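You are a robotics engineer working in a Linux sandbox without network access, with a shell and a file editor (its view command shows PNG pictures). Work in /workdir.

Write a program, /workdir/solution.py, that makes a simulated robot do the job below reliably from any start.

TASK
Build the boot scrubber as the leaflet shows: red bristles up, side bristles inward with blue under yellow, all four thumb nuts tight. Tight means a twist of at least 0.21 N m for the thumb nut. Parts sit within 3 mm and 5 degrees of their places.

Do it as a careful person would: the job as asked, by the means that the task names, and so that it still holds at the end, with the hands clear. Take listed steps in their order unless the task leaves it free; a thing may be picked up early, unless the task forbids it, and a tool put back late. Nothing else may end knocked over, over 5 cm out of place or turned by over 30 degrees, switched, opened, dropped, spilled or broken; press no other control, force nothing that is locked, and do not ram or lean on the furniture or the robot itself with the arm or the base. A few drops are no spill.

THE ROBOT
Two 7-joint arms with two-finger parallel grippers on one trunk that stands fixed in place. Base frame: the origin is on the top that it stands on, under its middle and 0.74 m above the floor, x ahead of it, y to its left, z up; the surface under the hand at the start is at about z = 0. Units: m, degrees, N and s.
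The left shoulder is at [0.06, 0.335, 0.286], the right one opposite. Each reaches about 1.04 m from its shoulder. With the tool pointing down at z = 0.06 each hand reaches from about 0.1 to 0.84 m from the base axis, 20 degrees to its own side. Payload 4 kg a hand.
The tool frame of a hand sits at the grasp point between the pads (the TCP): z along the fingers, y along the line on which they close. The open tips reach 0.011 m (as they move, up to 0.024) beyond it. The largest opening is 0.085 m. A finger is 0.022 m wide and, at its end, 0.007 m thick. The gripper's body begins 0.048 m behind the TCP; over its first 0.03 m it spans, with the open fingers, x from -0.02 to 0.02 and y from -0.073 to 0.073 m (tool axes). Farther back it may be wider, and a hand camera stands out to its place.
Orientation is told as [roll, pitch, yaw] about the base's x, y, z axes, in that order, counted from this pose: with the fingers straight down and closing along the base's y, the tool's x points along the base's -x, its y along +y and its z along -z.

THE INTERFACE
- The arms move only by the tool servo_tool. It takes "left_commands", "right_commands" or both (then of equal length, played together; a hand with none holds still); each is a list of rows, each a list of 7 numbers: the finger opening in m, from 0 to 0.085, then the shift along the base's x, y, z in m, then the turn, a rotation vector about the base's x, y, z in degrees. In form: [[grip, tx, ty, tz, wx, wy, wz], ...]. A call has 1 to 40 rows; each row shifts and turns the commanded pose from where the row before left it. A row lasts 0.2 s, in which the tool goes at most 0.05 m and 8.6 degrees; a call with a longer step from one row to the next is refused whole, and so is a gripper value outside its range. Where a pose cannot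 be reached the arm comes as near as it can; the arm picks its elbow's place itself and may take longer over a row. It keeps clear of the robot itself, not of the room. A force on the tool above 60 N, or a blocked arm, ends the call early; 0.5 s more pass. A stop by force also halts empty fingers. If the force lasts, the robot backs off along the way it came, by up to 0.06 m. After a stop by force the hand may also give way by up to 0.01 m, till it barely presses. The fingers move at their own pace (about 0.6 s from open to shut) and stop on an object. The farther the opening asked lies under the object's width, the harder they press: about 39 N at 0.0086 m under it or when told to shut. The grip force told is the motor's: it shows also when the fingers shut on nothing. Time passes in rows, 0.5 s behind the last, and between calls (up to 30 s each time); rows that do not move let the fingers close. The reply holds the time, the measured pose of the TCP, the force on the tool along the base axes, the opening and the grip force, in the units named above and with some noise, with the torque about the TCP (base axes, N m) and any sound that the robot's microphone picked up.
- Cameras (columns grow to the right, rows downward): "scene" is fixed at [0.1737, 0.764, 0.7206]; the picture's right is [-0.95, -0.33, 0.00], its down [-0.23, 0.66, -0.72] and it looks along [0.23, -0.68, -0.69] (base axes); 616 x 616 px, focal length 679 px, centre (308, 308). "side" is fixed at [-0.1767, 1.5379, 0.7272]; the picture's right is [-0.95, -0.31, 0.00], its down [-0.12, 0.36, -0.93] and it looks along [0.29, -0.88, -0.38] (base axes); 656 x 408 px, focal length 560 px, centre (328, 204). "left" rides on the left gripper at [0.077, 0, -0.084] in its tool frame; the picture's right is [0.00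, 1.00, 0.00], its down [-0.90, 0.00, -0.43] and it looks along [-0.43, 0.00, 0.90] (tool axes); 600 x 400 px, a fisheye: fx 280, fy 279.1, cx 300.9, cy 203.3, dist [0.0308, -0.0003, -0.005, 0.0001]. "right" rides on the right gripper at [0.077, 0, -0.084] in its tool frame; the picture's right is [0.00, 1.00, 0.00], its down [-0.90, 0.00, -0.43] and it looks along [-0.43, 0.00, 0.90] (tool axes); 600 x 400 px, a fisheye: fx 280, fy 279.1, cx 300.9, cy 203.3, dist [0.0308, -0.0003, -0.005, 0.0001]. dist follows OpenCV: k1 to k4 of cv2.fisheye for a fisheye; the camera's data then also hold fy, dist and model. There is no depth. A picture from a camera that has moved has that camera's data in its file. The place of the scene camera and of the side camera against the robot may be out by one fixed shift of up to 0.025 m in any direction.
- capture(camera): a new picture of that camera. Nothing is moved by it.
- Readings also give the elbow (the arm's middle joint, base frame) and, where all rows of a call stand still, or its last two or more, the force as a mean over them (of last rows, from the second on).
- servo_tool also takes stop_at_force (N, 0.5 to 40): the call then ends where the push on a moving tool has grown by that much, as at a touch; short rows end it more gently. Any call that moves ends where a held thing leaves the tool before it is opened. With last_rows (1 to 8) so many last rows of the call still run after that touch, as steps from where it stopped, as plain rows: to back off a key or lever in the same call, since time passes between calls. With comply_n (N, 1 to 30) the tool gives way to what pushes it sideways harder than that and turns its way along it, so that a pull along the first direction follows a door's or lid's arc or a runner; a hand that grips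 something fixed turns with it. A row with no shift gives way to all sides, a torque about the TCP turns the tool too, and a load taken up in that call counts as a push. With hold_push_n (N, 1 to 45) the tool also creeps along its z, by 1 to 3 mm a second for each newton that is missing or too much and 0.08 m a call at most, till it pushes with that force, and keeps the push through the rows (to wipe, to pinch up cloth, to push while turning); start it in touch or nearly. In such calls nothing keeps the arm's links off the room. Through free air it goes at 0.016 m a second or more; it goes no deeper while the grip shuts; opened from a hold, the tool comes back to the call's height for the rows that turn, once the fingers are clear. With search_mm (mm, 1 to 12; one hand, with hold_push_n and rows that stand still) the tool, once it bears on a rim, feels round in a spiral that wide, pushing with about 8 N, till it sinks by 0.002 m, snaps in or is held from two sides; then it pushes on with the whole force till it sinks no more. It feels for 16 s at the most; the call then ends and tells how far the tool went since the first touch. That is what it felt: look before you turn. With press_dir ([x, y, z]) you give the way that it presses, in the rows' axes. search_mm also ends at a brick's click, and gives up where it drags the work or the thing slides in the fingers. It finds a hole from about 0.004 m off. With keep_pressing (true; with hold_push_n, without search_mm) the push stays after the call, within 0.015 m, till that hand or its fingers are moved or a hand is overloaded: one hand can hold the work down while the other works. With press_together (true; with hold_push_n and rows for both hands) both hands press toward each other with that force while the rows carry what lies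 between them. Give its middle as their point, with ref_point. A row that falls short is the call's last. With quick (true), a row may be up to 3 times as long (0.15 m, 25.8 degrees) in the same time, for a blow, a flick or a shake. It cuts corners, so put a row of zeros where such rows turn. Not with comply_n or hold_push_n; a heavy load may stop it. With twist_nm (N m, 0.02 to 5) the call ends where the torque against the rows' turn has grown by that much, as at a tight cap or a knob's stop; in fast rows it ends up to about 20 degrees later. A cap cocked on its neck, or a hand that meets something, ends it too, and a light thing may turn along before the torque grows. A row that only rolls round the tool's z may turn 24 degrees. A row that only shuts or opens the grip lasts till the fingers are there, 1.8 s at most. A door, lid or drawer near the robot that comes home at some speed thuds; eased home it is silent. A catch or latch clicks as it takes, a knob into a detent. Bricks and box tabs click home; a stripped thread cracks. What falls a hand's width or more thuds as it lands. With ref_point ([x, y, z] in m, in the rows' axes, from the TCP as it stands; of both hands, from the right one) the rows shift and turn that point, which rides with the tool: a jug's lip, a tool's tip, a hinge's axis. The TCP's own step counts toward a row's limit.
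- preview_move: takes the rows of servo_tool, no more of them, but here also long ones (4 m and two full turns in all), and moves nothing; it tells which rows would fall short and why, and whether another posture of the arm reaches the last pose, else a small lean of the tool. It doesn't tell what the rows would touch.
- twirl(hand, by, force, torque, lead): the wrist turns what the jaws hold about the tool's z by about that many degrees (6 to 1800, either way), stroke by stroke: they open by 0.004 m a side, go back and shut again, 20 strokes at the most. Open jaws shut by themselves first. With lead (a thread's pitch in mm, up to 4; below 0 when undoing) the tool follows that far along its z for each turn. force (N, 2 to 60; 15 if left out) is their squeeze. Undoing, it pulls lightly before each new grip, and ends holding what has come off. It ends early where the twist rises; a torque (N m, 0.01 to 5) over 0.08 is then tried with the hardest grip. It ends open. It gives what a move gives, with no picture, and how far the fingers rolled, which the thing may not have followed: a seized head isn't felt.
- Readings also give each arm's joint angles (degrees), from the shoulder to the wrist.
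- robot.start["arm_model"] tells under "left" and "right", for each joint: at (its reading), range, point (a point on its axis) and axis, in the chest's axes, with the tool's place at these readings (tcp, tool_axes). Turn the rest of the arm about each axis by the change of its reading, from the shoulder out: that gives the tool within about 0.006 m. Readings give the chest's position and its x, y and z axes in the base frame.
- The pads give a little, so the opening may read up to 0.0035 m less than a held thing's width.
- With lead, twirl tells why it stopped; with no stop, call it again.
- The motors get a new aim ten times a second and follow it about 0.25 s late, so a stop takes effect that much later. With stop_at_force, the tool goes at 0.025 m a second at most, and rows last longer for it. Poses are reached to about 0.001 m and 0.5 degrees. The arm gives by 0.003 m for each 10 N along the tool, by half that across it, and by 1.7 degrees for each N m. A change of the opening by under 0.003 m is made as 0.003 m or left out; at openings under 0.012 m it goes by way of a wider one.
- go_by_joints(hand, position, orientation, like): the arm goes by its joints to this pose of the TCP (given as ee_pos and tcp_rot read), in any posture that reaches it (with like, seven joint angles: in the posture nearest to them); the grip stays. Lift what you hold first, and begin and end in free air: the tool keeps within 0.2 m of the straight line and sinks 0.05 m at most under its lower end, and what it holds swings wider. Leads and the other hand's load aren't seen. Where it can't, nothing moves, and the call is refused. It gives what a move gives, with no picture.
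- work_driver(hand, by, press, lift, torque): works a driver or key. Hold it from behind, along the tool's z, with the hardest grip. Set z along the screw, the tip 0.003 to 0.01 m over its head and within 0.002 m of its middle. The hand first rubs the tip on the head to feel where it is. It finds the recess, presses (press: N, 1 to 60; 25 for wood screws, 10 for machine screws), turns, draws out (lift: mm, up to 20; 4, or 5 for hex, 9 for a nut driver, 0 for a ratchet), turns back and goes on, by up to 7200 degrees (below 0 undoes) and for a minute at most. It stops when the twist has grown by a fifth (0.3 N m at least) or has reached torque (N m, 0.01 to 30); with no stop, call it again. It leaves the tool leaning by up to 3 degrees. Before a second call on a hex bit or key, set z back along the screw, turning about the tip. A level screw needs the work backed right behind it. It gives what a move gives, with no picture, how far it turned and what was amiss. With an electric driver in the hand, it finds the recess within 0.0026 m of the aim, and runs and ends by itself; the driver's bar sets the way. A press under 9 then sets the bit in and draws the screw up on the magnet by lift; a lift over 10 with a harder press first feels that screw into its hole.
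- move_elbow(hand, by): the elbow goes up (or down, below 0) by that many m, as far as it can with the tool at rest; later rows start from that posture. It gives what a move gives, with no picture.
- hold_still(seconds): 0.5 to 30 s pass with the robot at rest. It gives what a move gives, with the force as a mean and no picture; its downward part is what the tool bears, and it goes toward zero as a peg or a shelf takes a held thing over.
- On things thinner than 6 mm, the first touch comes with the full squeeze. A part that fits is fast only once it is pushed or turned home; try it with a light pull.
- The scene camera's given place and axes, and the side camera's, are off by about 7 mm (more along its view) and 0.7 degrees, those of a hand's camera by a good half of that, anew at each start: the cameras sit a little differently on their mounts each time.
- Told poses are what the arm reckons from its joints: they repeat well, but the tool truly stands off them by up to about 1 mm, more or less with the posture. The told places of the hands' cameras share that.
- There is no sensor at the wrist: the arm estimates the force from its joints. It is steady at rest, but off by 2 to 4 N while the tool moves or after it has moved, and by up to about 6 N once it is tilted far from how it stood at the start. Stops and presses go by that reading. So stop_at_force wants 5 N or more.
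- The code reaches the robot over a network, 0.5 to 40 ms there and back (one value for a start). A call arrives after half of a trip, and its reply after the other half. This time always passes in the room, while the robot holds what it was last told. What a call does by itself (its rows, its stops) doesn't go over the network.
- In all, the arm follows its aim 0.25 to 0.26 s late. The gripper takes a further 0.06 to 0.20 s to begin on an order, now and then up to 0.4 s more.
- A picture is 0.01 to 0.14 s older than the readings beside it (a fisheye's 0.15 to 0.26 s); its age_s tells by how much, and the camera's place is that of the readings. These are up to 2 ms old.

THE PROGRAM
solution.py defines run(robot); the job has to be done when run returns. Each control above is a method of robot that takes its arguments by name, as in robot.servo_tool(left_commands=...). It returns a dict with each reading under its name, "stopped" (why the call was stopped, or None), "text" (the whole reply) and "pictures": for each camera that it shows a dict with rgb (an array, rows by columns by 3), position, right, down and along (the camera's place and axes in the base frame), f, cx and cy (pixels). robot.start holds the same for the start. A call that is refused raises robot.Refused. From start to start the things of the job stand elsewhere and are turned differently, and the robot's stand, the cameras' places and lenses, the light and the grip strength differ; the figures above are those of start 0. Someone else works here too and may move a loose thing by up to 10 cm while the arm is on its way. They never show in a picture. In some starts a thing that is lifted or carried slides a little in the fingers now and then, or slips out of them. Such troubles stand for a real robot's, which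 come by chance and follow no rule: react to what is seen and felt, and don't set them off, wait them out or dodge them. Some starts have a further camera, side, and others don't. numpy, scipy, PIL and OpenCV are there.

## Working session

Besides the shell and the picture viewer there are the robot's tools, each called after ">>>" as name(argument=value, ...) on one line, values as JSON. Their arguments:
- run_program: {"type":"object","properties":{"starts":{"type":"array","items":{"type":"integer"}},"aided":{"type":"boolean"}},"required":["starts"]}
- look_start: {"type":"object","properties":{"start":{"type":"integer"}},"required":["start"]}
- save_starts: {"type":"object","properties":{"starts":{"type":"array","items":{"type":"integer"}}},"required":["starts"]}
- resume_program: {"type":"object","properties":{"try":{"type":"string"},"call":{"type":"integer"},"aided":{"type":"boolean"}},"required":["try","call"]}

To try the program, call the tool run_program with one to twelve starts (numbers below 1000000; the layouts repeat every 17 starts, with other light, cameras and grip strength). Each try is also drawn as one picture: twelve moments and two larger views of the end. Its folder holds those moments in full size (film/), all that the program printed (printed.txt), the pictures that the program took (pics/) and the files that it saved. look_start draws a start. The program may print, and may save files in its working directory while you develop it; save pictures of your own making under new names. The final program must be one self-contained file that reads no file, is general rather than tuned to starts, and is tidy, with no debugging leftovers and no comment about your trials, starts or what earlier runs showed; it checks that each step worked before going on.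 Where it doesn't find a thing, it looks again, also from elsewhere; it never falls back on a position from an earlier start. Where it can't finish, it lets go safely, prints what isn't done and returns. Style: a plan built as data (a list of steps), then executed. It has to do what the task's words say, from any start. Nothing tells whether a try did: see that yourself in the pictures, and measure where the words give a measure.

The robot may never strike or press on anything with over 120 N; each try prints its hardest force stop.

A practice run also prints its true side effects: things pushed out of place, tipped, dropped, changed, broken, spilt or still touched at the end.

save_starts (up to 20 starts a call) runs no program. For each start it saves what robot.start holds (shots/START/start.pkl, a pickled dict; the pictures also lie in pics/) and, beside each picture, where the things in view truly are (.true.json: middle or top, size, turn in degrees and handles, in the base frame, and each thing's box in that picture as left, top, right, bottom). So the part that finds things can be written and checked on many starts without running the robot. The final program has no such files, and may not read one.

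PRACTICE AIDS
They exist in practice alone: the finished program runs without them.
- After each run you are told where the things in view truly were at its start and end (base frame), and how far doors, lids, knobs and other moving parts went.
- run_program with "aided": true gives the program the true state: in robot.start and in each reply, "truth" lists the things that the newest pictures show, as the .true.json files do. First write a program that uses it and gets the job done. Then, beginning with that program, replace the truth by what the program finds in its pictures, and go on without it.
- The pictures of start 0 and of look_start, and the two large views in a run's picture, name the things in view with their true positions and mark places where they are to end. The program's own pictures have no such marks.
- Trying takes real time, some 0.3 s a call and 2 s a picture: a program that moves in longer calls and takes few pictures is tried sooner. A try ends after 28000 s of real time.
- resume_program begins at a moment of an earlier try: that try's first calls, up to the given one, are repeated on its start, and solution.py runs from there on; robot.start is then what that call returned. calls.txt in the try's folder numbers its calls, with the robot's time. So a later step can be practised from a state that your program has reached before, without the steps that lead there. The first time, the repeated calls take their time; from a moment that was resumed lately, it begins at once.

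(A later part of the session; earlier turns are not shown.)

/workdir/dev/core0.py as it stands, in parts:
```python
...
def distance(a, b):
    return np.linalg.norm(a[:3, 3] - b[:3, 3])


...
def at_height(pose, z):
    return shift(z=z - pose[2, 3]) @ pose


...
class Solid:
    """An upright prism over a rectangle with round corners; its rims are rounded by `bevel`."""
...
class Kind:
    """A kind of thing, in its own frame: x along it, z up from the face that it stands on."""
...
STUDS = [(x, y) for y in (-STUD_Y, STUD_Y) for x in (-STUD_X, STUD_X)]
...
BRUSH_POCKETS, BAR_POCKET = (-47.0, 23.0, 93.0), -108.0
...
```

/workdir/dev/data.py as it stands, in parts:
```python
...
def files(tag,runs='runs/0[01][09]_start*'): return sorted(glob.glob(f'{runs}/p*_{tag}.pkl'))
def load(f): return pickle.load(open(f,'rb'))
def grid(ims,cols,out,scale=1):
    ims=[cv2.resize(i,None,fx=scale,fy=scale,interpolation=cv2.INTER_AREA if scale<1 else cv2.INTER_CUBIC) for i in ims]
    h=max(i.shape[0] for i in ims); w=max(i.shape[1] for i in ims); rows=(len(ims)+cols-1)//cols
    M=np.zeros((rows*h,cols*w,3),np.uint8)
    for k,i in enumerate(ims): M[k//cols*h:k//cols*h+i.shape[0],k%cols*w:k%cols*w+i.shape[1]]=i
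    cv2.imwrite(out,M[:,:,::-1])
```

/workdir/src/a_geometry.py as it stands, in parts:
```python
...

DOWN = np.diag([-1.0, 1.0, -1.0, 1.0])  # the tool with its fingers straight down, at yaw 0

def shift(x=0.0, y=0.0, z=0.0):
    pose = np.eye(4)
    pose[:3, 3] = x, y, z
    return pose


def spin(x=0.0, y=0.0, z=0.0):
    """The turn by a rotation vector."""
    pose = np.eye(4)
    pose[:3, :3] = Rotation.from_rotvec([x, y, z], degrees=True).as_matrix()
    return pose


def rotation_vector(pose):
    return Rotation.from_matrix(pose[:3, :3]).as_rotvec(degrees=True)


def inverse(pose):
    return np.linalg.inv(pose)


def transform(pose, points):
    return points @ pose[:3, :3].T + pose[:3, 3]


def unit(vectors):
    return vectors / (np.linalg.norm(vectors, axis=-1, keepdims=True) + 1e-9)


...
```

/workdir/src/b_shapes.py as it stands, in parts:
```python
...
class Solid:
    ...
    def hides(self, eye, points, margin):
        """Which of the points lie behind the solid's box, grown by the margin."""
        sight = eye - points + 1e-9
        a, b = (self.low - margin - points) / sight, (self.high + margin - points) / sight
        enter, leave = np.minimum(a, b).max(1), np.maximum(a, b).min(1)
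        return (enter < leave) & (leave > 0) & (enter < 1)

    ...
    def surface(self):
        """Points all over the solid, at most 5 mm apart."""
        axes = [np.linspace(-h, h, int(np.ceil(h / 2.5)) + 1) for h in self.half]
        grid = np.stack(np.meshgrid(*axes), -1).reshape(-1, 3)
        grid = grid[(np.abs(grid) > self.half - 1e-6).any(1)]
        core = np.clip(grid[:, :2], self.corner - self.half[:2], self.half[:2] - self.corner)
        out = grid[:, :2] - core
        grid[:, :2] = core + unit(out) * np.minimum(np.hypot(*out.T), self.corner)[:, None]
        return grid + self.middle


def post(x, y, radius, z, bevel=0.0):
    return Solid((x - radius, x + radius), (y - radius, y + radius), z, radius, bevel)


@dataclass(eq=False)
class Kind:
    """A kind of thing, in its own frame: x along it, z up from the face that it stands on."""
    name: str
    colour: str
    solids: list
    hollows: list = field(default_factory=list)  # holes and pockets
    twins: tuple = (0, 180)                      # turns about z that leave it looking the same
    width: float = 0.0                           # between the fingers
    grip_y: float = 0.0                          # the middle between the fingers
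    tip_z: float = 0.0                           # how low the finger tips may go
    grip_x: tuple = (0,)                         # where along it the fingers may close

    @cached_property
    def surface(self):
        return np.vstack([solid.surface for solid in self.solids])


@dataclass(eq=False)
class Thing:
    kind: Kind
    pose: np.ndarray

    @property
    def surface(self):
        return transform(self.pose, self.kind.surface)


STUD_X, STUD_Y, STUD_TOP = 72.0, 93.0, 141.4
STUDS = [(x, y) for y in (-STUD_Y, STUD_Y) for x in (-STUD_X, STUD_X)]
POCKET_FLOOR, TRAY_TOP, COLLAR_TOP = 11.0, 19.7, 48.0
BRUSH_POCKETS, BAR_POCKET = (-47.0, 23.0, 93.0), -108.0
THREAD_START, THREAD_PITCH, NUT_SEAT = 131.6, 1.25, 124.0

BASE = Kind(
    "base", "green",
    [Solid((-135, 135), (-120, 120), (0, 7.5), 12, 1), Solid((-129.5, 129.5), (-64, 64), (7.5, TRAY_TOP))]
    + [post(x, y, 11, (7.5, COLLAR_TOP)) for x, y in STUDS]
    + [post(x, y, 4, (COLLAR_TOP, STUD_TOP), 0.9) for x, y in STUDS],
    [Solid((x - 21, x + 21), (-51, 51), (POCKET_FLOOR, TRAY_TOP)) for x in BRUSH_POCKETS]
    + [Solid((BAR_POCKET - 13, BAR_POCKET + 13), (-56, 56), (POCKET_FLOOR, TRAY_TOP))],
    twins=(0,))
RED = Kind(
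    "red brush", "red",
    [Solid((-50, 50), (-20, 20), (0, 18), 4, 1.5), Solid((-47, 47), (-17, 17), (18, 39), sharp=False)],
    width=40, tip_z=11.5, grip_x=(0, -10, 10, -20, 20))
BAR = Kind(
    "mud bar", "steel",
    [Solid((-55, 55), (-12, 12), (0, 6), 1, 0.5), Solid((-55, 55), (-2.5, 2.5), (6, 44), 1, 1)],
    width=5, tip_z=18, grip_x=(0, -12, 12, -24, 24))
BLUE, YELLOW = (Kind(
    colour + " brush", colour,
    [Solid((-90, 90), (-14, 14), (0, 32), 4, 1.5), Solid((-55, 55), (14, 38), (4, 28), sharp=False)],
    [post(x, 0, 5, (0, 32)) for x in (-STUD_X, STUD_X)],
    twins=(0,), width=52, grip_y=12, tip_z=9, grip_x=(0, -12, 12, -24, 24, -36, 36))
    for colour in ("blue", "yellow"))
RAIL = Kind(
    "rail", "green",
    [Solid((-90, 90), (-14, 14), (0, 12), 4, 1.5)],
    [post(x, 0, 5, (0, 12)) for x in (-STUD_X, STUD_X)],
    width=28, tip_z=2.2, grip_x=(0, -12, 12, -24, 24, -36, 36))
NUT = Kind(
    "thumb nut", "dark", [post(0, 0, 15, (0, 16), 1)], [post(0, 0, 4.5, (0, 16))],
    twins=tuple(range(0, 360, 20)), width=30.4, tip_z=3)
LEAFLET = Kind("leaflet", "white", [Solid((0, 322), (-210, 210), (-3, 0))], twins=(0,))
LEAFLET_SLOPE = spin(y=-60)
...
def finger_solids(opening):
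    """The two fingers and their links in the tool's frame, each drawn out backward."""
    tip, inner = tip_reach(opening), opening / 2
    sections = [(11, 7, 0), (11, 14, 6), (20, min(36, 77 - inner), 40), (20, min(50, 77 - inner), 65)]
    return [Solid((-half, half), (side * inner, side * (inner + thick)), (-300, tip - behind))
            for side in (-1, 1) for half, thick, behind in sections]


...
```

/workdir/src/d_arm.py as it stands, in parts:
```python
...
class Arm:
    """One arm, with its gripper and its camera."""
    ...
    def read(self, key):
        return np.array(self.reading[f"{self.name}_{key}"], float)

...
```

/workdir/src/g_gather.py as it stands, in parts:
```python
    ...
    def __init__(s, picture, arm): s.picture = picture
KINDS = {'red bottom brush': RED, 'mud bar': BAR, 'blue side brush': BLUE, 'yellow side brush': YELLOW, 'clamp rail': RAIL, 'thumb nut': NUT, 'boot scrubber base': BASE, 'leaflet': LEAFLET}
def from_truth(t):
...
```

View /workdir/dev/a.png

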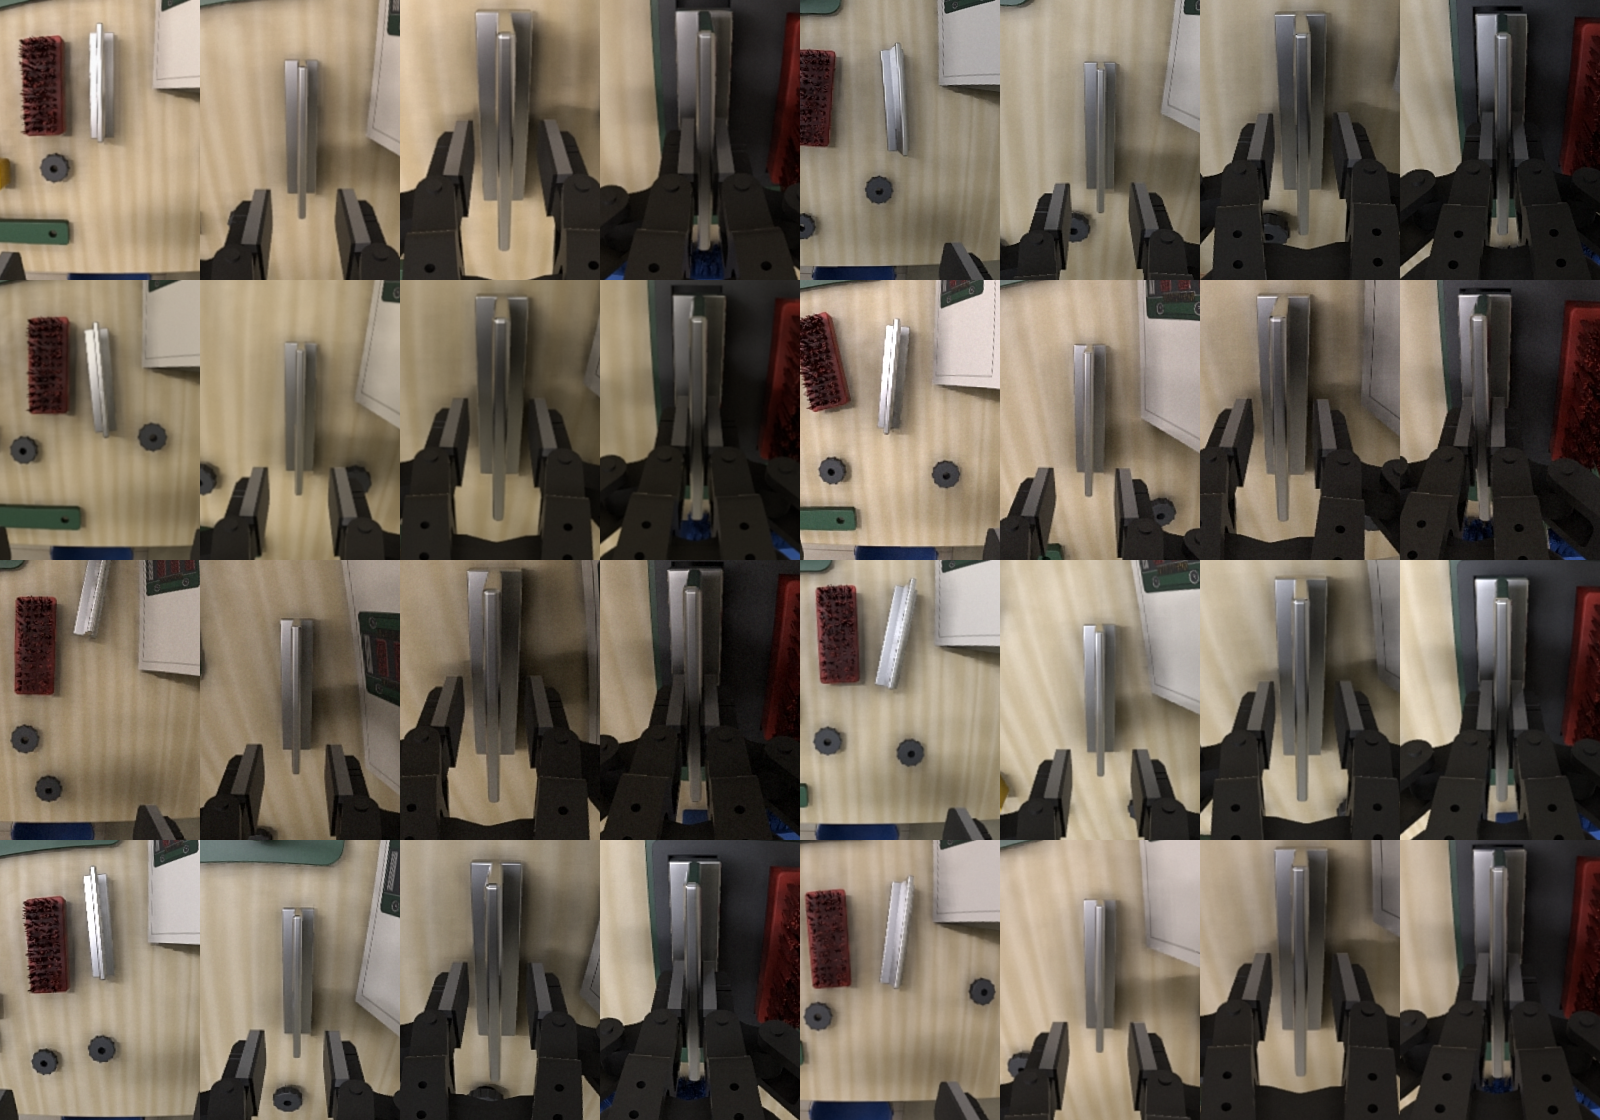

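```bash
cd /workdir/src; python3 - <<'EOF'
s=open('b_shapes.py').read()
s=s.replace('''        return grid + self.middle


def post''','''        return grid + self.middle

    @cached_property
    def rim(self):
        """Points round the solid's outline in plan, and the outward direction at each."""
        core, places, outs = self.half[:2] - self.corner, [], []
        for quarter, signs in enumerate([(1, 1), (-1, 1), (-1, -1), (1, -1)]):
            count = int(np.ceil(np.sqrt(1.8 * self.corner)))
            turns = np.pi / 2 * (quarter + (np.arange(count) + 0.5) / max(count, 1))
            along = 1 - quarter % 2
            count = int(1.5 * np.sqrt(2 * core[along]))
            edge = np.tile(core * signs, (count, 1))
            edge[:, along] *= (2 * np.arange(count) + 1) / max(count, 1) - 1
            turns = np.r_[np.full(count, np.pi / 2 * quarter), turns]
            places.append(np.vstack([edge, np.tile(core * signs, (len(turns) - count, 1))]))
            outs.append(np.c_[np.cos(turns), np.sin(turns)])
        outs = np.pad(np.vstack(outs), ((0, 0), (0, 1)))
        return np.pad(np.vstack(places) + self.middle[:2], ((0, 0), (0, 1))) + self.corner * outs, outs

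    def edges(self, eye):
        """Rows of (point, tangent, outward direction, 1 on the outline or 0 on a crease)."""
        rows = []
        places, outs = self.rim
        tangents = np.cross(UP, outs)
        for z, cap in ((self.high[2], UP), (self.low[2], -UP)):
            core = places + z * UP - self.bevel * (outs + cap)
            sight = eye - core
            side, face = (sight * outs).sum(1) > 0, sight @ cap > 0
            across = unit(np.cross(tangents, sight))
            across *= np.sign((across * (outs + cap)).sum(1))[:, None]
            points = core + self.bevel * np.where((side != face)[:, None], across, unit(outs + cap))
            rows.append(np.c_[points, tangents, across, side != face][side | face])
        heights = np.arange(self.low[2] + self.bevel + 1.5, self.high[2] - self.bevel - 1,
                            np.sqrt(self.half[2]))
        for signs, hand in itertools.product(itertools.product((-1, 1), repeat=2), (-1, 1)):
            core = self.middle[:2] + (self.half[:2] - self.corner) * signs
            x, y = eye[:2] - core
            turn = np.arctan2(y, x) + hand * np.arccos(min(1.0, self.corner / np.hypot(x, y)))
            out = np.array([np.cos(turn), np.sin(turn)])
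            if (out * signs > 0).all():
                rows += [[[*(core + self.corner * out), z, *UP, *out, 0, 1]] for z in heights]
        return np.vstack(rows)

    def mouth(self, eye):
        """The same for a hollow of this shape: its rim on the side that faces the eye."""
        places, outs = self.rim
        points = places + (self.high if eye[2] > self.middle[2] else self.low)[2] * UP
        tangents = np.cross(UP, outs)
        return np.c_[points, tangents, unit(np.cross(tangents, eye - points)), np.zeros(len(points))]


def post''')
open('b_shapes.py','w').write(s)
s=open('a_geometry.py').read()
s=s.replace("DOWN = np.diag","UP = np.array([0.0, 0.0, 1.0])\nDOWN = np.diag")
open('a_geometry.py','w').write(s)
EOF
cat > c_vision.py <<'EOF'
# --------------------------------------------------------------------------------------- seeing

CAMERA = shift(77, 0, -84.5) @ spin(y=-25.46) @ spin(z=90)  # a hand's camera in its tool's frame
GRID_STEP = 4.0
TABLE = np.stack(np.meshgrid(np.arange(40, 720, GRID_STEP), np.arange(-580, 640, GRID_STEP), [0.0],
                             indexing="ij"), -1)[:, :, 0]

# How far a pose may be from its first guess: x, y, z, and the turns about them, in the thing's frame.
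ON_TABLE = (50, 50, 0.5, 0.2, 0.2, 30)
ANY_WAY = (50, 50, 15, 15, 15, 30)
IN_FINGERS = (6, 0.5, 6, 0.4, 1.5, 0.4)


def ramp(values, start, end):
    return np.clip((values - start) / (end - start), 0, 1)


def sample(image, pixels):
    pixels = pixels.astype(np.float32)
    return cv2.remap(image, pixels[..., 0], pixels[..., 1], cv2.INTER_LINEAR)


class View:
    """A picture of a hand's fisheye camera."""

    def __init__(self, picture, arm):
        self.lens, self.arm = picture, arm
        self.tool, self.fingers = arm.pose, finger_solids(arm.width)
        self.image = cv2.GaussianBlur(picture["rgb"].astype(np.float32), (0, 0), 0.6)

    @property
    def camera(self):
        return self.tool @ CAMERA @ self.arm.mount

    def project(self, points):
        x, y, z = np.moveaxis(transform(inverse(self.camera), points), -1, 0)
        radius = np.hypot(x, y) + 1e-9
        theta = np.minimum(np.arctan2(radius, z), 1.5)
        scale = theta * np.polyval([*self.lens["dist"][::-1], 1], theta ** 2) / radius
        return np.stack([self.lens["cx"] + self.lens["f"] * scale * x,
                         self.lens["cy"] + self.lens["fy"] * scale * y], -1)

    def sees(self, points, others=()):
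        """Which points are in the picture, and hidden neither by the fingers nor by other things."""
        height, width = self.image.shape[:2]
        offset = self.project(points) - (width / 2, height / 2)
        seen = (np.abs(offset[:, 1]) < height / 2 - 5) & (np.hypot(*offset.T) < width / 2 - 6)
        for pose, solids in [(self.tool, self.fingers)] + [(t.pose, t.kind.solids) for t in others]:
            back = inverse(pose)
            eye, local = transform(back, self.camera[:3, 3]), transform(back, points[seen])
            seen[seen] = ~np.any([solid.hides(eye, local, 1.0) for solid in solids], axis=0)
        return seen

    @cached_property
    def colours(self):
        """For each colour a map from 0 to 1, judged against the wood of the table."""
        logs = np.log(cv2.GaussianBlur(self.image, (0, 0), 0.7) + 6)
        spots = TABLE[::3, ::3].reshape(-1, 3)
        wood = sample(logs, self.project(spots[self.sees(spots)])[None])[0]
        wood = wood[np.abs(wood[:, 0] - wood[:, 2] - 0.35) < 0.25]
        wood = np.median(wood[wood[:, 1] >= np.median(wood[:, 1])], axis=0)
        red, green, blue = np.moveaxis(logs - wood, -1, 0)
        a, b, light = red - green, blue - green, np.maximum(np.maximum(red, green), blue)
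        grey = ramp(b - a, 0.04, 0.14) * ramp(b, 0.5, 0.35) * ramp(a, -0.3, -0.18) * ramp(a, 0.25, 0.1)
        return {"red": ramp(a, 0.25, 0.55),
                "yellow": ramp(b, -0.25, -0.55) * ramp(a, 0.45, 0.3),
                "blue": ramp(b, 0.3, 0.5) * ramp(a, -0.1, -0.25),
                "green": ramp(a - 0.5 * b, -0.08, -0.22) * ramp(b, 0.2, 0.1),
                "dark": grey * ramp(light, -0.3, -0.55),
                "steel": grey * ramp(light, -1.4, -1.0),
                "white": grey * ramp(light, -0.45, -0.2)}


def edge_points(thing, view, others, by_colour):
    """The thing's edges that the view shows: points, tangents, outward directions (base frame)."""
    kind, eye = thing.kind, transform(inverse(thing.pose), view.camera[:3, 3])
    rows = []
    for solid in kind.solids[:kind.coloured] if by_colour else [s for s in kind.solids if s.sharp]:
        edges = solid.edges(eye)
        ends = edges[:, :3] + 0.4 * edges[:, 6:9]
        if by_colour:
            ends, edges = (ends + 2 * (ends - eye))[edges[:, 9] > 0], edges[edges[:, 9] > 0]
        hidden = [other.hides(eye, ends, -0.3 if other.sharp else 1.0)
                  for other in kind.solids if other is not solid]
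        rows.append(edges[~np.any(hidden + [np.zeros(len(edges))], axis=0)])
    for hollow in () if by_colour else kind.hollows:
        edges = hollow.mouth(eye)
        rows.append(edges[~np.any([s.hides(eye, edges[:, :3], -0.3) for s in kind.solids], axis=0)])
    rows = np.vstack(rows)
    points = transform(thing.pose, rows[:, :3])
    seen = view.sees(points, others)
    turned = thing.pose[:3, :3].T
    return points[seen], rows[seen, 3:6] @ turned, rows[seen, 6:9] @ turned, seen.mean()


@dataclass
class Edges:
    """Where a view shows the edges of a thing, against where they were expected."""
    points: np.ndarray   # in the base frame
    slopes: np.ndarray   # pixels outward for each mm that a point moves
    offsets: np.ndarray  # pixels outward
    expected: int        # how many were looked for
    share: float         # how much of the thing's edges is in sight

    def jacobian(self, frame):
        """The change of the offsets with a shift and a turn of the points in this frame."""
        points, slopes = transform(inverse(frame), self.points), self.slopes @ frame[:3, :3]
        return np.c_[slopes, np.radians(np.cross(points, slopes))]


def find_edges(thing, view, others, span, by_colour):
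    points, tangents, outs, share = edge_points(thing, view, others, by_colour)
    if len(points) < 3:
        return Edges(np.zeros((0, 3)), np.zeros((0, 3)), np.zeros(0), len(points), 0.0)
    pixels = view.project(points)
    along = unit(view.project(points + 0.1 * tangents) - pixels)
    outward = view.project(points + 0.1 * outs) - pixels
    outward -= along * (outward * along).sum(1)[:, None]
    stride = 1.0 if by_colour else 0.5
    steps = np.arange(-span - 2 * stride, span + 2.1 * stride, stride)
    lines = pixels[:, None] + steps[:, None] * unit(outward)[:, None]
    image = view.colours[thing.kind.colour] if by_colour else view.image
    profile = sum(sample(image, lines + k * along[:, None]) for k in (-1, 0, 1)) / 3
    change = profile[:, :-2] - profile[:, 2:]
    strength = change / 0.15 if by_colour else np.linalg.norm(change, axis=2) / 4
    before, peak, after = strength[:, :-2], strength[:, 1:-1], strength[:, 2:]
    steps = steps[2:-2]
    merit = peak * (peak >= before) * (peak > after) * np.exp(-0.5 * (steps / (0.6 * span)) ** 2)
    best = np.arange(len(points)), merit.argmax(1)
    bend = np.minimum(before[best] - 2 * peak[best] + after[best], -1e-6)
    offsets = steps[best[1]] + stride * np.clip(0.5 * (before[best] - after[best]) / bend, -1, 1)
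    found = (merit[best] > 0) & (peak[best] > 1)
    slopes = outs * 10 * np.linalg.norm(outward, axis=1)[:, None]
    return Edges(points[found], slopes[found], offsets[found], len(points), share)


def robust_step(jacobian, offsets, strayed, spread, span):
    """The change that best explains the offsets, outliers aside, and keeps near the first guess."""
    scale, prior = max(0.4, span / 4), np.diag(1 / np.square(np.array(spread, float)))
    step = np.zeros(len(spread))
    for _ in range(5):
        weights = 0.25 / scale ** 2 / (1 + ((offsets - jacobian @ step) / scale) ** 2)
        weighted = jacobian.T * weights
        step = np.linalg.solve(weighted @ jacobian + prior, weighted @ offsets - prior @ strayed)
    return step


def as_vector(pose):
    return np.r_[pose[:3, 3], rotation_vector(pose)]


def as_pose(vector):
    return shift(*vector[:3]) @ spin(*vector[3:])


def fit(thing, views, spread, others=(), by_colour=(12, 7, 4), by_edges=(3, 2, 2)):
    """The thing moved till its edges lie on those in the pictures, with how well they then do."""
    found = Thing(thing.kind, thing.pose)
    for span, coarse in [(s, True) for s in by_colour] + [(s, False) for s in by_edges]:
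        edges = [find_edges(found, view, others, span, coarse) for view in views]
        jacobian = np.vstack([e.jacobian(found.pose) for e in edges])
        offsets = np.concatenate([e.offsets for e in edges])
        step = robust_step(jacobian, offsets, as_vector(inverse(thing.pose) @ found.pose), spread, span)
        found.pose = found.pose @ as_pose(step)
    expected = max(10, sum(e.expected for e in edges))
    found.match = np.sum(np.abs(offsets - jacobian @ step) < 1.0) / expected
    found.in_sight = max(e.share for e in edges)
    return found


def calibrate(arm, base, views):
    """Fits the base and the seat of the arm's camera together to views from several sides."""
    found = Thing(BASE, base.pose)
    spread = ON_TABLE + (4, 4, 7, 0.5, 0.5, 0.5)
    for span, coarse in [(12, True), (7, True), (4, True), (4, False), (3, False), (2, False), (2, False)]:
        edges = [find_edges(found, view, (), span, coarse) for view in views]
        jacobian = np.vstack([np.c_[e.jacobian(found.pose), -e.jacobian(view.camera)]
                              for e, view in zip(edges, views)])
        strayed = np.r_[as_vector(inverse(base.pose) @ found.pose), as_vector(arm.mount)]
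        step = robust_step(jacobian, np.concatenate([e.offsets for e in edges]), strayed, spread, span)
        found.pose, arm.mount = found.pose @ as_pose(step[:6]), arm.mount @ as_pose(step[6:])
    return fit(found, views, ON_TABLE, by_colour=(), by_edges=(2,))


EOF
python3 - <<'EOF'
s=open('b_shapes.py').read()
s=s.replace('''    twins: tuple = (0, 180) ''','''    coloured: int = 2                            # how many of the solids have its colour
    twins: tuple = (0, 180) ''')
s=s.replace("    twins=(0,))\nRED","    coloured=1, twins=(0,))\nRED")
s=s.replace('''    pose: np.ndarray

    @property
    def surface''','''    pose: np.ndarray
    match: float = 1.0     # the part of its edges that lay where its pose puts them
    in_sight: float = 1.0  # the part of its edges that was in sight

    @property
    def surface''')
open('b_shapes.py','w').write(s)
EOF
cd /workdir; cat > dev/v.py <<'EOF'
import glob,pickle,time,os,numpy as np,cv2
exec(''.join(open('/workdir/src/'+f).read() for f in ('a_geometry.py','b_shapes.py','c_vision.py','d_arm.py')))
from dev.data import *
np.set_printoptions(precision=2,suppress=True,linewidth=200)
KINDS = {'red bottom brush': RED, 'mud bar': BAR, 'blue side brush': BLUE, 'yellow side brush': YELLOW, 'clamp rail': RAIL, 'thumb nut': NUT, 'boot scrubber base': BASE, 'leaflet': LEAFLET}
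def from_truth(t):
    k = KINDS[t['name']]; c = np.array(t['centre'])*1000
    P = shift(c[0], c[1], c[2]-{RED:19.6,BAR:22,BLUE:16,YELLOW:16,RAIL:6,NUT:8,BASE:71,LEAFLET:140}[k]) @ spin(z=t['yaw'])
    if abs(P[2,3])<1: P[2,3]=0
    if k in (BLUE, YELLOW): P = P @ spin(z=-90) @ shift(y=-12)
    if k in (RAIL, BASE): P = P @ spin(z=90)
    if k is LEAFLET: P = P @ spin(z=90) @ shift(x=-82) @ LEAFLET_SLOPE
    th = Thing(k, P); th.t = t
    return th
class FakeRobot:
    def __init__(s,r): s.start=r
class Run:
    def __init__(s,d):
        s.d=d; s.arms={}
    def view(s,f):
        d=load(f); h=d['hand']
        if h not in s.arms: s.arms[h]=Arm(FakeRobot(d['reading']),h)
        a=s.arms[h]; a.reading=d['reading']; v=View(d['picture'],a); v.truth=[from_truth(t) for t in d['truth']]; v.f=f; v.tag=d['tag']; return v
    def views(s,tag): return [s.view(f) for f in files(tag,s.d)]
    def calib(s,verbose=False):
        V=s.views('base'); s.base={}
        for h in s.arms:
            vs=[v for v in V if v.arm.name==h]; b=[t for v in vs for t in v.truth if t.kind is BASE][0]
            f=calibrate(s.arms[h],b,vs); s.base[h]=f
            if verbose:
                per=np.array([as_vector(inverse(f.pose)@fit(f,[v],ON_TABLE,by_colour=()).pose)[[0,1,2,5]] for v in vs])
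                print(s.d[-7:],h,'mount',as_vector(s.arms[h].mount),'base',as_vector(inverse(b.pose)@f.pose)[[0,1,2,5]],'m %.2f'%f.match,'per view',np.abs(per).max(0))
        return s
RUNS=[f'runs/009_start{s}' for s in (1,2)]+[f'runs/010_start{s}' for s in range(4,16)]
def draw(v,things,scale=3,coarse=False,others=(),crop=None):
    im=cv2.resize(v.lens['rgb'],None,fx=scale,fy=scale,interpolation=cv2.INTER_CUBIC).copy(); U=[]
    for t in things:
        P=edge_points(t,v,others,coarse)[0]; U.append(v.project(P))
        for u in U[-1]: cv2.circle(im,(int((u[0]+.5)*scale*16-8),int((u[1]+.5)*scale*16-8)),16,(255,0,255) if t.kind.colour!='red' else (0,255,255),-1,cv2.LINE_AA,4)
    if crop:
        U=np.vstack(U); c=(U.min(0)+U.max(0))/2; x0=int(np.clip(c[0]-crop[0]/2,0,600-crop[0])); y0=int(np.clip(c[1]-crop[1]/2,0,400-crop[1])); im=im[y0*scale:(y0+crop[1])*scale,x0*scale:(x0+crop[0])*scale]
    return im
EOF
python3 - <<'EOF'
from dev.v import *
print(CAMERA)
t=time.time()
for d in RUNS: Run(d).calib(True)
print(time.time()-t)
EOF
```

```text
[[  0.    -0.9   -0.43  77.  ]
 [  1.     0.     0.     0.  ]
 [  0.    -0.43   0.9  -84.5 ]
 [  0.     0.     0.     1.  ]]
_start1 right mount [ 4.83  2.56  7.83 -0.34 -0.16 -0.11] base [ 0.2   0.54 -0.66  0.55] m 0.89 per view [0.06 0.12 0.13 0.03]
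_start1 left mount [-2.04  5.22 -8.75 -0.26  0.29  0.18] base [0.43 0.66 0.14 0.73] m 0.88 per view [0.08 0.18 0.11 0.04]
_start2 right mount [ 1.26 -3.15  2.75 -0.15 -0.1  -0.1 ] base [ 0.45  0.25  0.34 -0.05] m 0.88 per view [0.17 0.34 0.08 0.06]
_start2 left mount [ 4.01 -1.69  2.88 -0.14  0.05 -0.03] base [-0.4   0.51 -0.54  0.13] m 0.88 per view [0.16 0.15 0.13 0.02]
_start4 right mount [-2.06  1.24  5.47  0.2   0.32 -0.1 ] base [-0.06  0.28 -0.53 -0.05] m 0.88 per view [0.16 0.1  0.13 0.02]
_start4 left mount [ 1.09 -0.89  6.75 -0.03 -0.15 -0.55] base [ 0.27 -0.25 -0.32 -0.08] m 0.87 per view [0.12 0.08 0.15 0.05]
_start5 right mount [-1.62  3.18 -8.06  0.24  0.42  0.23] base [-0.57 -0.2   0.82  0.1 ] m 0.90 per view [0.15 0.13 0.11 0.06]
_start5 left mount [ 2.23  3.02  1.07  0.05  0.36 -0.09] base [-0.41 -0.1  -0.43  0.05] m 0.89 per view [0.07 0.18 0.11 0.05]
_start6 right mount [-0.72  1.45 -2.5   0.08 -0.    0.39] base [-0.67  0.07 -0.   -0.18] m 0.82 per view [0.04 0.31 0.34 0.07]
_start6 left mount [2.58 0.68 8.98 0.02 0.48 0.32] base [-0.08  0.35 -0.69  0.32] m 0.89 per view [0.2  0.1  0.18 0.04]
_start7 right mount [ 1.76  0.78 -5.2  -0.21 -0.13 -0.32] base [-0.37  0.53  0.62 -0.55] m 0.88 per view [0.1  0.15 0.16 0.06]
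_start7 left mount [-0.38 -1.67  4.27  0.04  0.38 -0.11] base [-0.12  0.32 -0.02 -0.03] m 0.89 per view [0.09 0.19 0.29 0.33]
_start8 right mount [ 3.01 -3.25 -9.25 -0.06 -0.51 -0.21] base [ 0.28 -0.24 -0.86 -0.49] m 0.90 per view [0.11 0.03 0.17 0.06]
_start8 left mount [-3.22 -3.8   1.69 -0.47 -0.09 -0.17] base [ 0.1  -0.56  0.17 -0.73] m 0.89 per view [0.04 0.32 0.18 0.05]
_start9 right mount [ 7.73  0.92 -3.75 -0.1   0.03 -0.16] base [ 0.07  0.54 -0.63 -0.51] m 0.90 per view [0.29 0.25 0.17 0.08]
_start9 left mount [-0.48 -2.02  7.9  -0.18  0.01  0.08] base [ 0.74  0.44  0.02 -0.4 ] m 0.86 per view [0.09 0.15 0.19 0.01]
start10 right mount [0.24 2.14 4.88 0.08 0.32 0.14] base [ 0.22  0.67 -0.39  0.36] m 0.87 per view [0.08 0.06 0.17 0.03]
start10 left mount [-0.74  2.8   4.26 -0.27  0.01 -0.06] base [-0.92  0.64  0.21  0.38] m 0.90 per view [0.05 0.13 0.21 0.02]
start11 right mount [ 3.7   2.64 -0.96 -0.21  0.11 -0.32] base [ 0.24 -0.02  0.42  0.1 ] m 0.88 per view [0.14 0.21 0.16 0.03]
start11 left mount [-1.85  0.08 -5.09  0.02  0.04  0.37] base [ 0.13  0.1  -0.21 -0.35] m 0.89 per view [0.09 0.17 0.13 0.03]
start12 right mount [-0.61  0.6  -5.31  0.03  0.32 -0.17] base [-0.74 -0.46 -0.    0.63] m 0.89 per view [0.09 0.1  0.09 0.06]
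start12 left mount [ 5.67 -1.27 -2.93  0.26  0.15 -0.05] base [-0.42 -0.6  -0.27  0.2 ] m 0.89 per view [0.23 0.18 0.06 0.06]
start13 right mount [ 1.82 -2.2  -3.69 -0.03  0.14  0.13] base [-0.24 -1.21  0.41  0.28] m 0.85 per view [0.2  0.21 0.18 0.08]
start13 left mount [-0.96 -0.01 -2.34 -0.    0.1  -0.37] base [ 0.65 -0.31  0.46  0.13] m 0.89 per view [0.11 0.13 0.17 0.02]
start14 right mount [ 3.78 -0.91 -6.98  0.02 -0.08 -0.68] base [-0.6  -0.04 -0.49  0.71] m 0.90 per view [0.17 0.15 0.14 0.04]
start14 left mount [-2.61 -3.26 -8.13 -0.46  0.   -0.47] base [-0.03  1.    0.26  0.61] m 0.89 per view [0.15 0.13 0.14 0.06]
start15 right mount [ 1.12  4.04 -4.18  0.17 -0.05 -0.32] base [ 0.13  0.75 -0.31  0.07] m 0.89 per view [0.14 0.11 0.26 0.06]
start15 left mount [-0.55 -2.7   2.64  0.12 -0.12  0.47] base [ 1.11  0.73 -0.83  0.09] m 0.86 per view [0.22 0.26 0.21 0.03]
37.97736120223999
```

```bash
cd /workdir; python3 - <<'EOF'
from dev.v import *
r=Run('runs/010_start12').calib()
ims=[]
for tag,k in (('down_red',RED),('down_steel',BAR),('down_yellow',YELLOW),('down_green',RAIL),('down_dark',NUT)):
    v=r.views(tag)[0]; t=min([t for t in v.truth if t.kind is k],key=lambda t:distance(t.pose,v.tool))
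    f=fit(t,[v],ON_TABLE); print(tag,as_vector(inverse(t.pose)@f.pose),f.match,f.in_sight)
    ims.append(draw(v,[f],3,crop=(130,400) if k is not YELLOW else (200,400)))
cv2.imwrite('dev/a.png',np.hstack(ims)[:,:,::-1])
EOF
```

```text
down_red [ 0.42  0.09 -0.04  0.01  0.04  0.4 ] 0.9411764705882353 1.0
down_steel [ 0.88 -0.12  0.29 -0.13 -0.1   0.45] 0.7874015748031497 1.0
down_yellow [ 0.57 -0.51  0.38  0.02  0.1   0.66] 0.5412844036697247 1.0
down_green [-0.66  0.1   0.17  0.    0.04  0.41] 0.82 1.0
down_dark [ 0.02  0.64  0.03  0.01 -0.02 -0.  ] 0.543859649122807 1.0
```

View /workdir/dev/a.png

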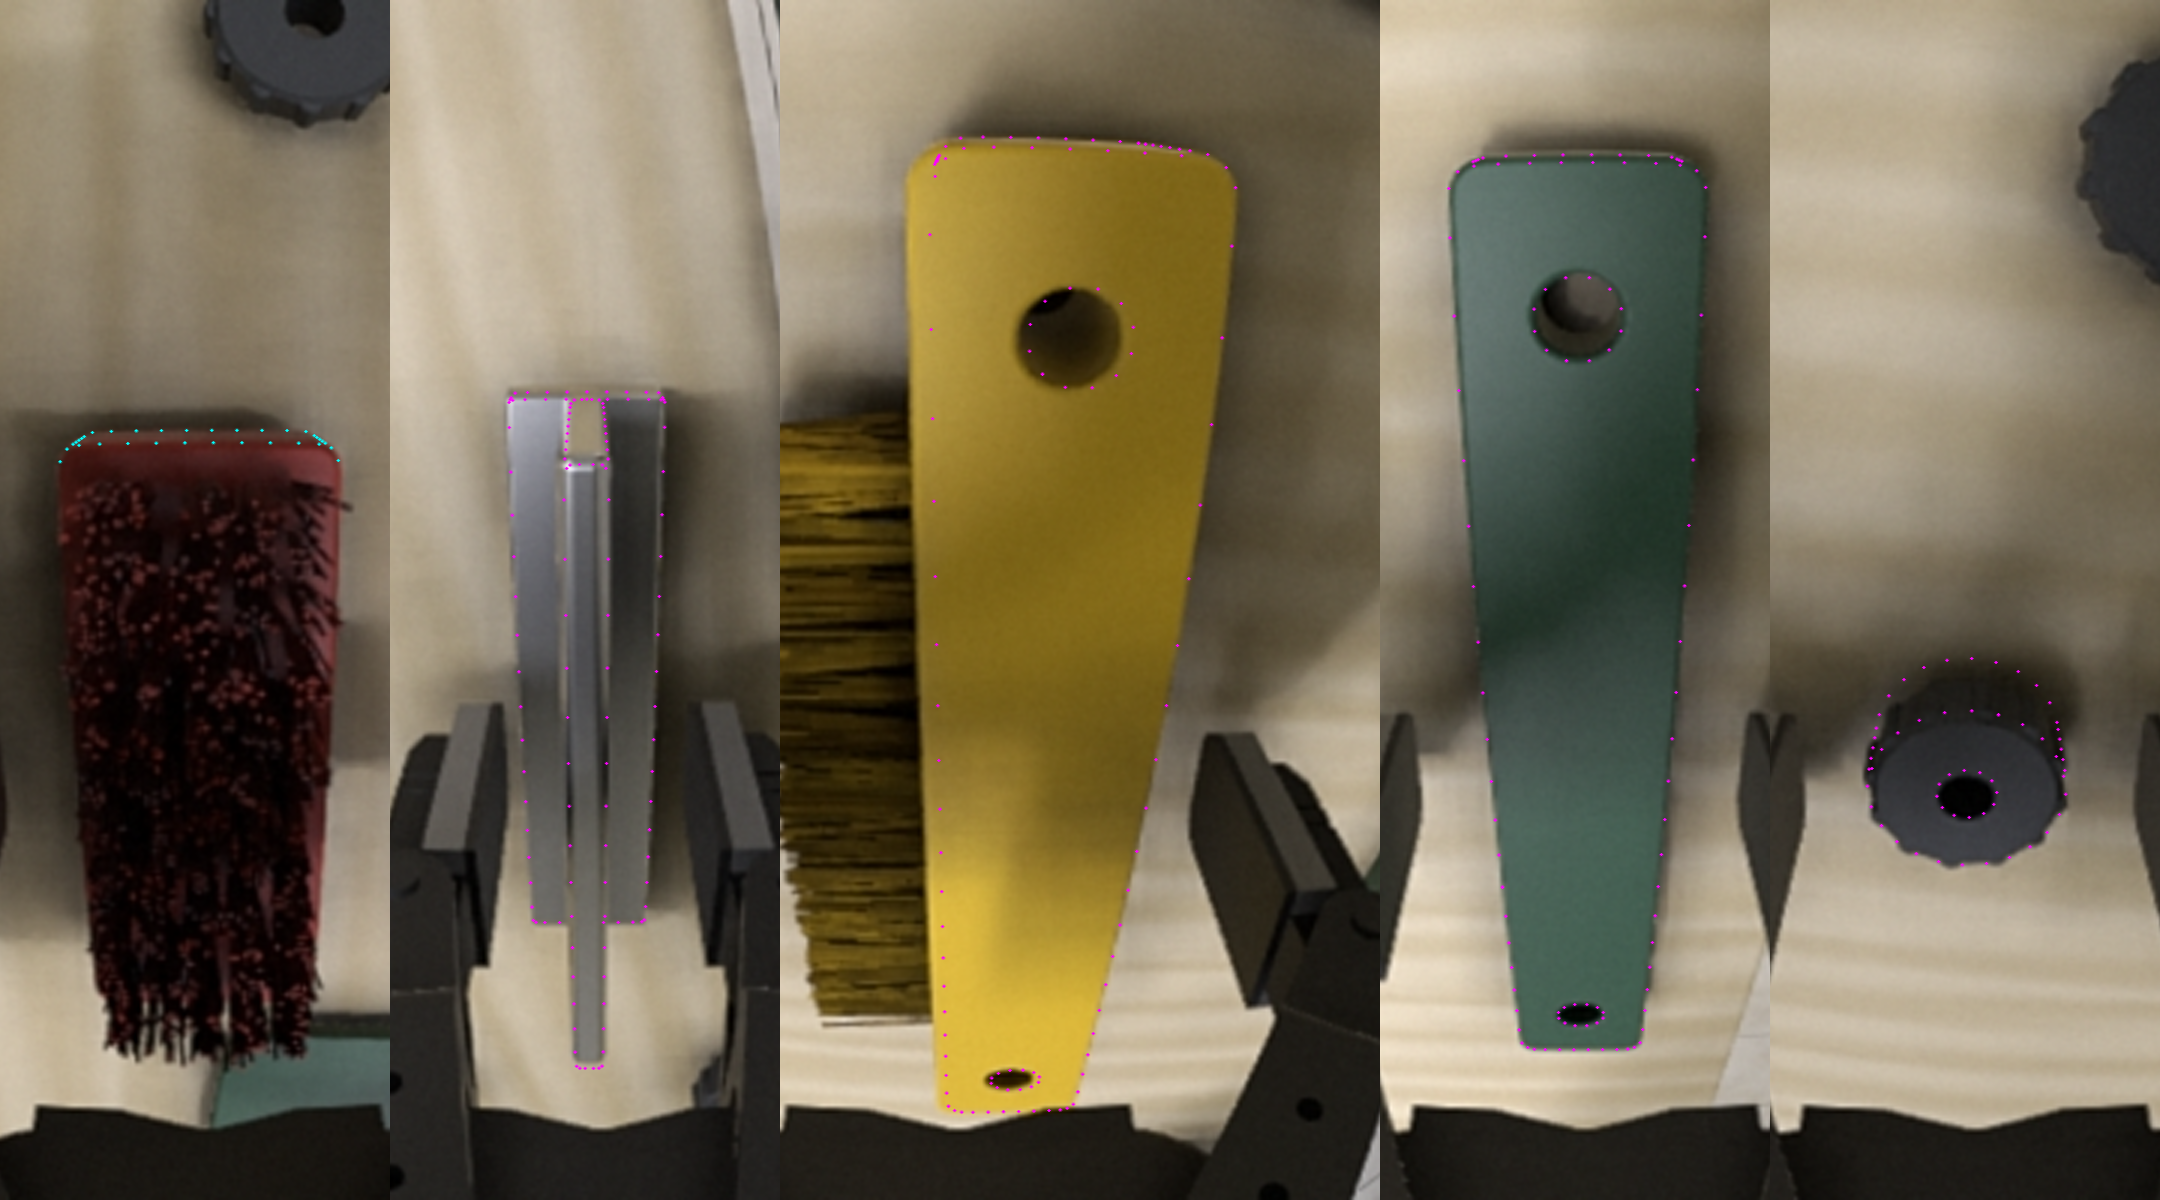

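```bash
cd /workdir; python3 - <<'EOF'
from dev.v import *
C=[]
for d in RUNS:
    r=Run(d)
    for f in files('down_*',d)+files('trouble_dark',d):
        v=r.view(f)
        for t in v.truth:
            if t.kind is NUT and t.pose[2,3]<12 and t.pose[2,3]>-5:
                c=t.pose[:3,3]+[0,0,8]; e=v.camera[:3,3]-c; el=np.degrees(np.arcsin(e[2]/np.linalg.norm(e)))
                if v.sees(c+np.array([[0,0,0],[18,0,0],[-18,0,0],[0,18,0],[0,-18,0]])).all():
                    u=v.project(c[None])[0].astype(int)
                    if 30<u[1]<370 and 30<u[0]<570: C.append((el+np.linalg.norm(e)/10-(100 if t.t['tilt']>90 else 0),t.t['tilt'],v.lens['rgb'][u[1]-30:u[1]+30,u[0]-30:u[0]+30]))
C.sort(key=lambda c:c[0]); print([(round(c[0]),c[1]) for c in C[:16]])
grid([np.clip((c[2]/255.)**0.6*255,0,255).astype(np.uint8) for c in C[:16]],8,'dev/a.png',3.5)
EOF
```

```text
[(-34, 180), (-33, 180), (-10, 180), (-5, 180), (-3, 180), (-3, 180), (-3, 180), (-3, 180), (6, 180), (6, 180), (6, 180), (6, 180), (49, 0), (51, 0), (52, 0), (53, 0)]
```

View /workdir/dev/a.png

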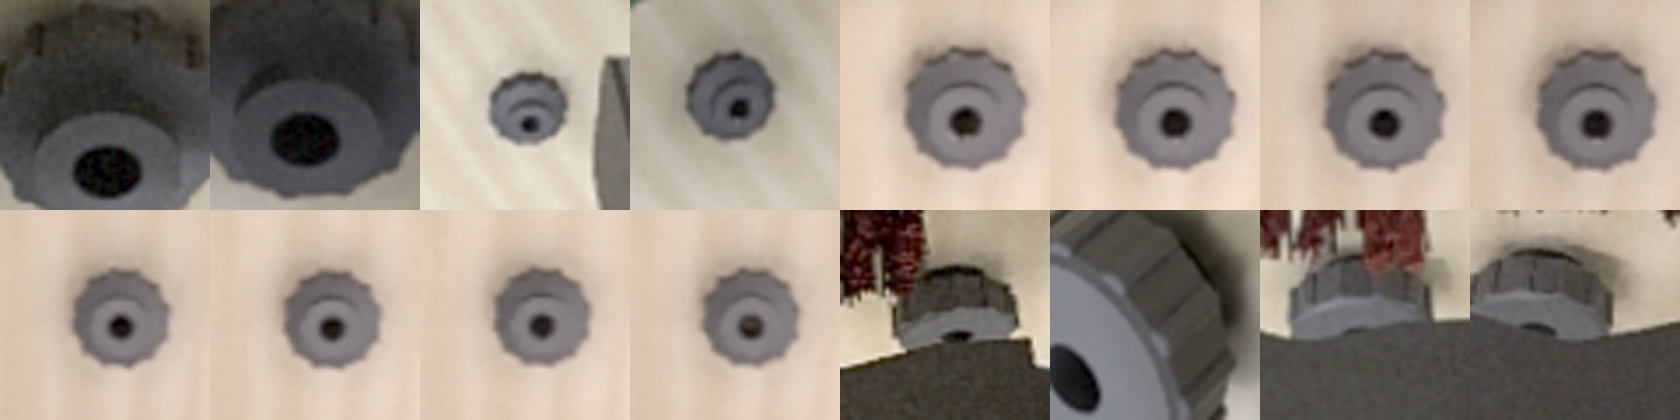

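```bash
cd /workdir; cat > dev/dims.py <<'EOF'
from dev.v import *
import sys
def side(d): return Kind('s','x',[Solid((-d['L'],d['L']),(-d['W'],d['W']),(0,d['H']),d['c'],d['b']),Solid((-55,55),(d['W'],37),(4,28),sharp=False)],[post(x,0,d['r'],(0,d['H'])) for x in (-72,72)])
def rail(d): return Kind('s','x',[Solid((-d['L'],d['L']),(-d['W'],d['W']),(0,d['H']),d['c'],d['b'])],[post(x,0,d['r'],(0,d['H'])) for x in (-72,72)])
def red(d): return Kind('s','x',[Solid((-d['L'],d['L']),(-d['W'],d['W']),(0,d['H']),d['c'],d['b']),Solid((-46,46),(-17,17),(d['H'],39),sharp=False)])
def bar(d): return Kind('s','x',[Solid((-d['L'],d['L']),(-d['W'],d['W']),(0,d['F']),d['c'],d['b']),Solid((-d['M'],d['M']),(-d['T'],d['T']),(d['F'],d['H']),1,1)])
def nut(d): return Kind('s','x',[post(0,0,d['R'],(d['F'],d['H']),0.3),post(0,0,d['Q'],(0,d['F']))],[post(0,0,d['r'],(0,d['H']))])
def base(d): return Kind('s','x',[Solid((-d['L'],d['L']),(-d['W'],d['W']),(0,d['P']),d['c'],d['b']),Solid((-d['TX'],d['TX']),(-d['TY'],d['TY']),(d['P'],d['T']),d['tc'])]+[post(x,y,d['CR'],(d['P'],d['C'])) for x,y in STUDS]+[post(x,y,d['SR'],(d['C'],d['S']),0.9) for x,y in STUDS],[Solid((x-d['px'],x+d['px']),(-d['py'],d['py']),(11,d['T'])) for x in BRUSH_POCKETS]+[Solid((-108-d['bx'],-108+d['bx']),(-d['by'],d['by']),(11,d['T']))])
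J={'side':(side,dict(L=90,W=15,H=32,c=4,b=1,r=5),(BLUE,YELLOW),('blue','yellow')),'rail':(rail,dict(L=90,W=14,H=12,c=4,b=1,r=5.2),(RAIL,),('green',)),'red':(red,dict(L=50,W=20,H=18,c=4,b=1.5),(RED,),('red',)),
   'bar':(bar,dict(L=55,W=12,F=6,c=1,b=.5,M=55,T=3,H=44),(BAR,),('steel',)),'nut':(nut,dict(R=14.7,F=5,H=16,Q=9,r=4.2),(NUT,),('dark',)),
   'base':(base,dict(L=135,W=120,P=7.5,c=12,b=1,TX=129.5,TY=64,T=19.7,tc=0.5,CR=11,C=48,SR=4,S=141.4,px=21,py=51,bx=13,by=56),(BASE,),())}
runs=[Run(d).calib() for d in RUNS[2:12:2]+[RUNS[10]]]
for name in sys.argv[1:]:
    build,d,kinds,cols=J[name]; items=[]
    for r in runs:
        if name=='base':
            for h in r.arms: items.append([Thing(BASE,r.base[h].pose),[v for v in r.views('base') if v.arm.name==h]])
            continue
        for c in cols:
            for f in files('down_'+c,r.d)[:2]:
                v=r.view(f); t=min([t for t in v.truth if t.kind in kinds and t.kind.colour==c],key=lambda t:distance(t.pose,v.tool))
                if distance(t.pose,v.tool)>70 or t.t['tilt']>2: continue
                vs=[v]
                for w in r.views('hover_'+c)+r.views('side')+(r.views('down_*')[::3] if name in('nut','red') else []):
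                    if w.arm is v.arm and w.f<v.f and any(u.kind is t.kind and distance(u.pose,t.pose)<1.1 for u in w.truth) and w.sees(t.surface[::7]).all(): vs.append(w)
                items.append([fit(t,vs,ON_TABLE),vs])
    keys=list(d)
    for it,span in enumerate((3,3,2,2,2,2)):
        K=build(d); H=np.eye(len(keys))*2; g=np.zeros(len(keys)); ms=[]
        for item in items:
            t=fit(Thing(K,at_height(item[0].pose,0)),item[1],(50,50,0.3,0.1,0.1,30),by_colour=(),by_edges=(span,2)); item[0]=t; ms.append(t.match)
            Js=[];O=[]
            for v in item[1]:
                e=find_edges(t,v,(),span,False); D=[]
                if not len(e.points): continue
                P0,T0,N0,_=edge_points(t,v,(),False)
                for k in keys:
                    P1,T1,N1,_=edge_points(Thing(build({**d,k:d[k]+0.02}),t.pose),v,(),False)
                    dist=np.linalg.norm(e.points[:,None]-P1[None],axis=2); j=dist.argmin(1); dp=(P1[j]-e.points)*(dist.min(1)<0.06)[:,None]
                    D.append((dp*e.slopes).sum(1)/0.02)
                Js.append(np.c_[e.jacobian(t.pose),np.array(D).T]); O.append(e.offsets)
            Jm=np.vstack(Js); o=np.concatenate(O); w=1/(1+(o/0.6)**2); A=(Jm.T*w)@Jm; b=(Jm.T*w)@o; A[:6,:6]+=np.diag(1/np.array([50,50,0.1,0.05,0.05,30])**2)
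            X=np.linalg.solve(A[:6,:6],A[:6,6:]); H+=A[6:,6:]-A[6:,:6]@X; g+=b[6:]-X.T@b[:6]
        st=np.linalg.solve(H,g)*1.5
        for k,s in zip(keys,st): d[k]=max(0.05,d[k]+np.clip(s,-1,1))
    print(name,len(items),'match %.2f'%np.mean(ms),'z %.2f'%np.mean([i[0].pose[2,3] for i in items]),{k:round(float(x),2) for k,x in d.items()},flush=True)
EOF
(python3 -m dev.dims side rail nut & python3 -m dev.dims red bar base; wait)
```

```text
red 12 match 0.89 z 0.10 {'L': 49.9, 'W': 19.87, 'H': 18.0, 'c': 3.96, 'b': 0.37}
bar 6 match 0.74 z 0.06 {'L': 54.02, 'W': 11.88, 'F': 6.56, 'c': 1.03, 'b': 0.05, 'M': 54.38, 'T': 2.93, 'H': 43.45}<string>:128: RuntimeWarning: invalid value encountered in sqrt
Traceback (most recent call last):
  File "/workdir/dev/dims.py", line 38, in <module>
    P1,T1,N1,_=edge_points(Thing(build({**d,k:d[k]+0.02}),t.pose),v,(),False)
               ~~~~~~~~~~~^^^^^^^^^^^^^^^^^^^^^^^^^^^^^^^^^^^^^^^^^^^^^^^^^^^
  File "<string>", line 359, in edge_points
  File "<string>", line 163, in mouth
  File "<string>", line 128, in rim
ValueError: cannot convert float NaN to integer
<string>:128: RuntimeWarning: invalid value encountered in sqrt
Traceback (most recent call last):
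  File "/workdir/dev/dims.py", line 38, in <module>
    P1,T1,N1,_=edge_points(Thing(build({**d,k:d[k]+0.02}),t.pose),v,(),False)
               ~~~~~~~~~~~^^^^^^^^^^^^^^^^^^^^^^^^^^^^^^^^^^^^^^^^^^^^^^^^^^^
  File "<string>", line 351, in edge_points
  File "<string>", line 140, in edges
  File "<string>", line 128, in rim
ValueError: cannot convert float NaN to integer
```

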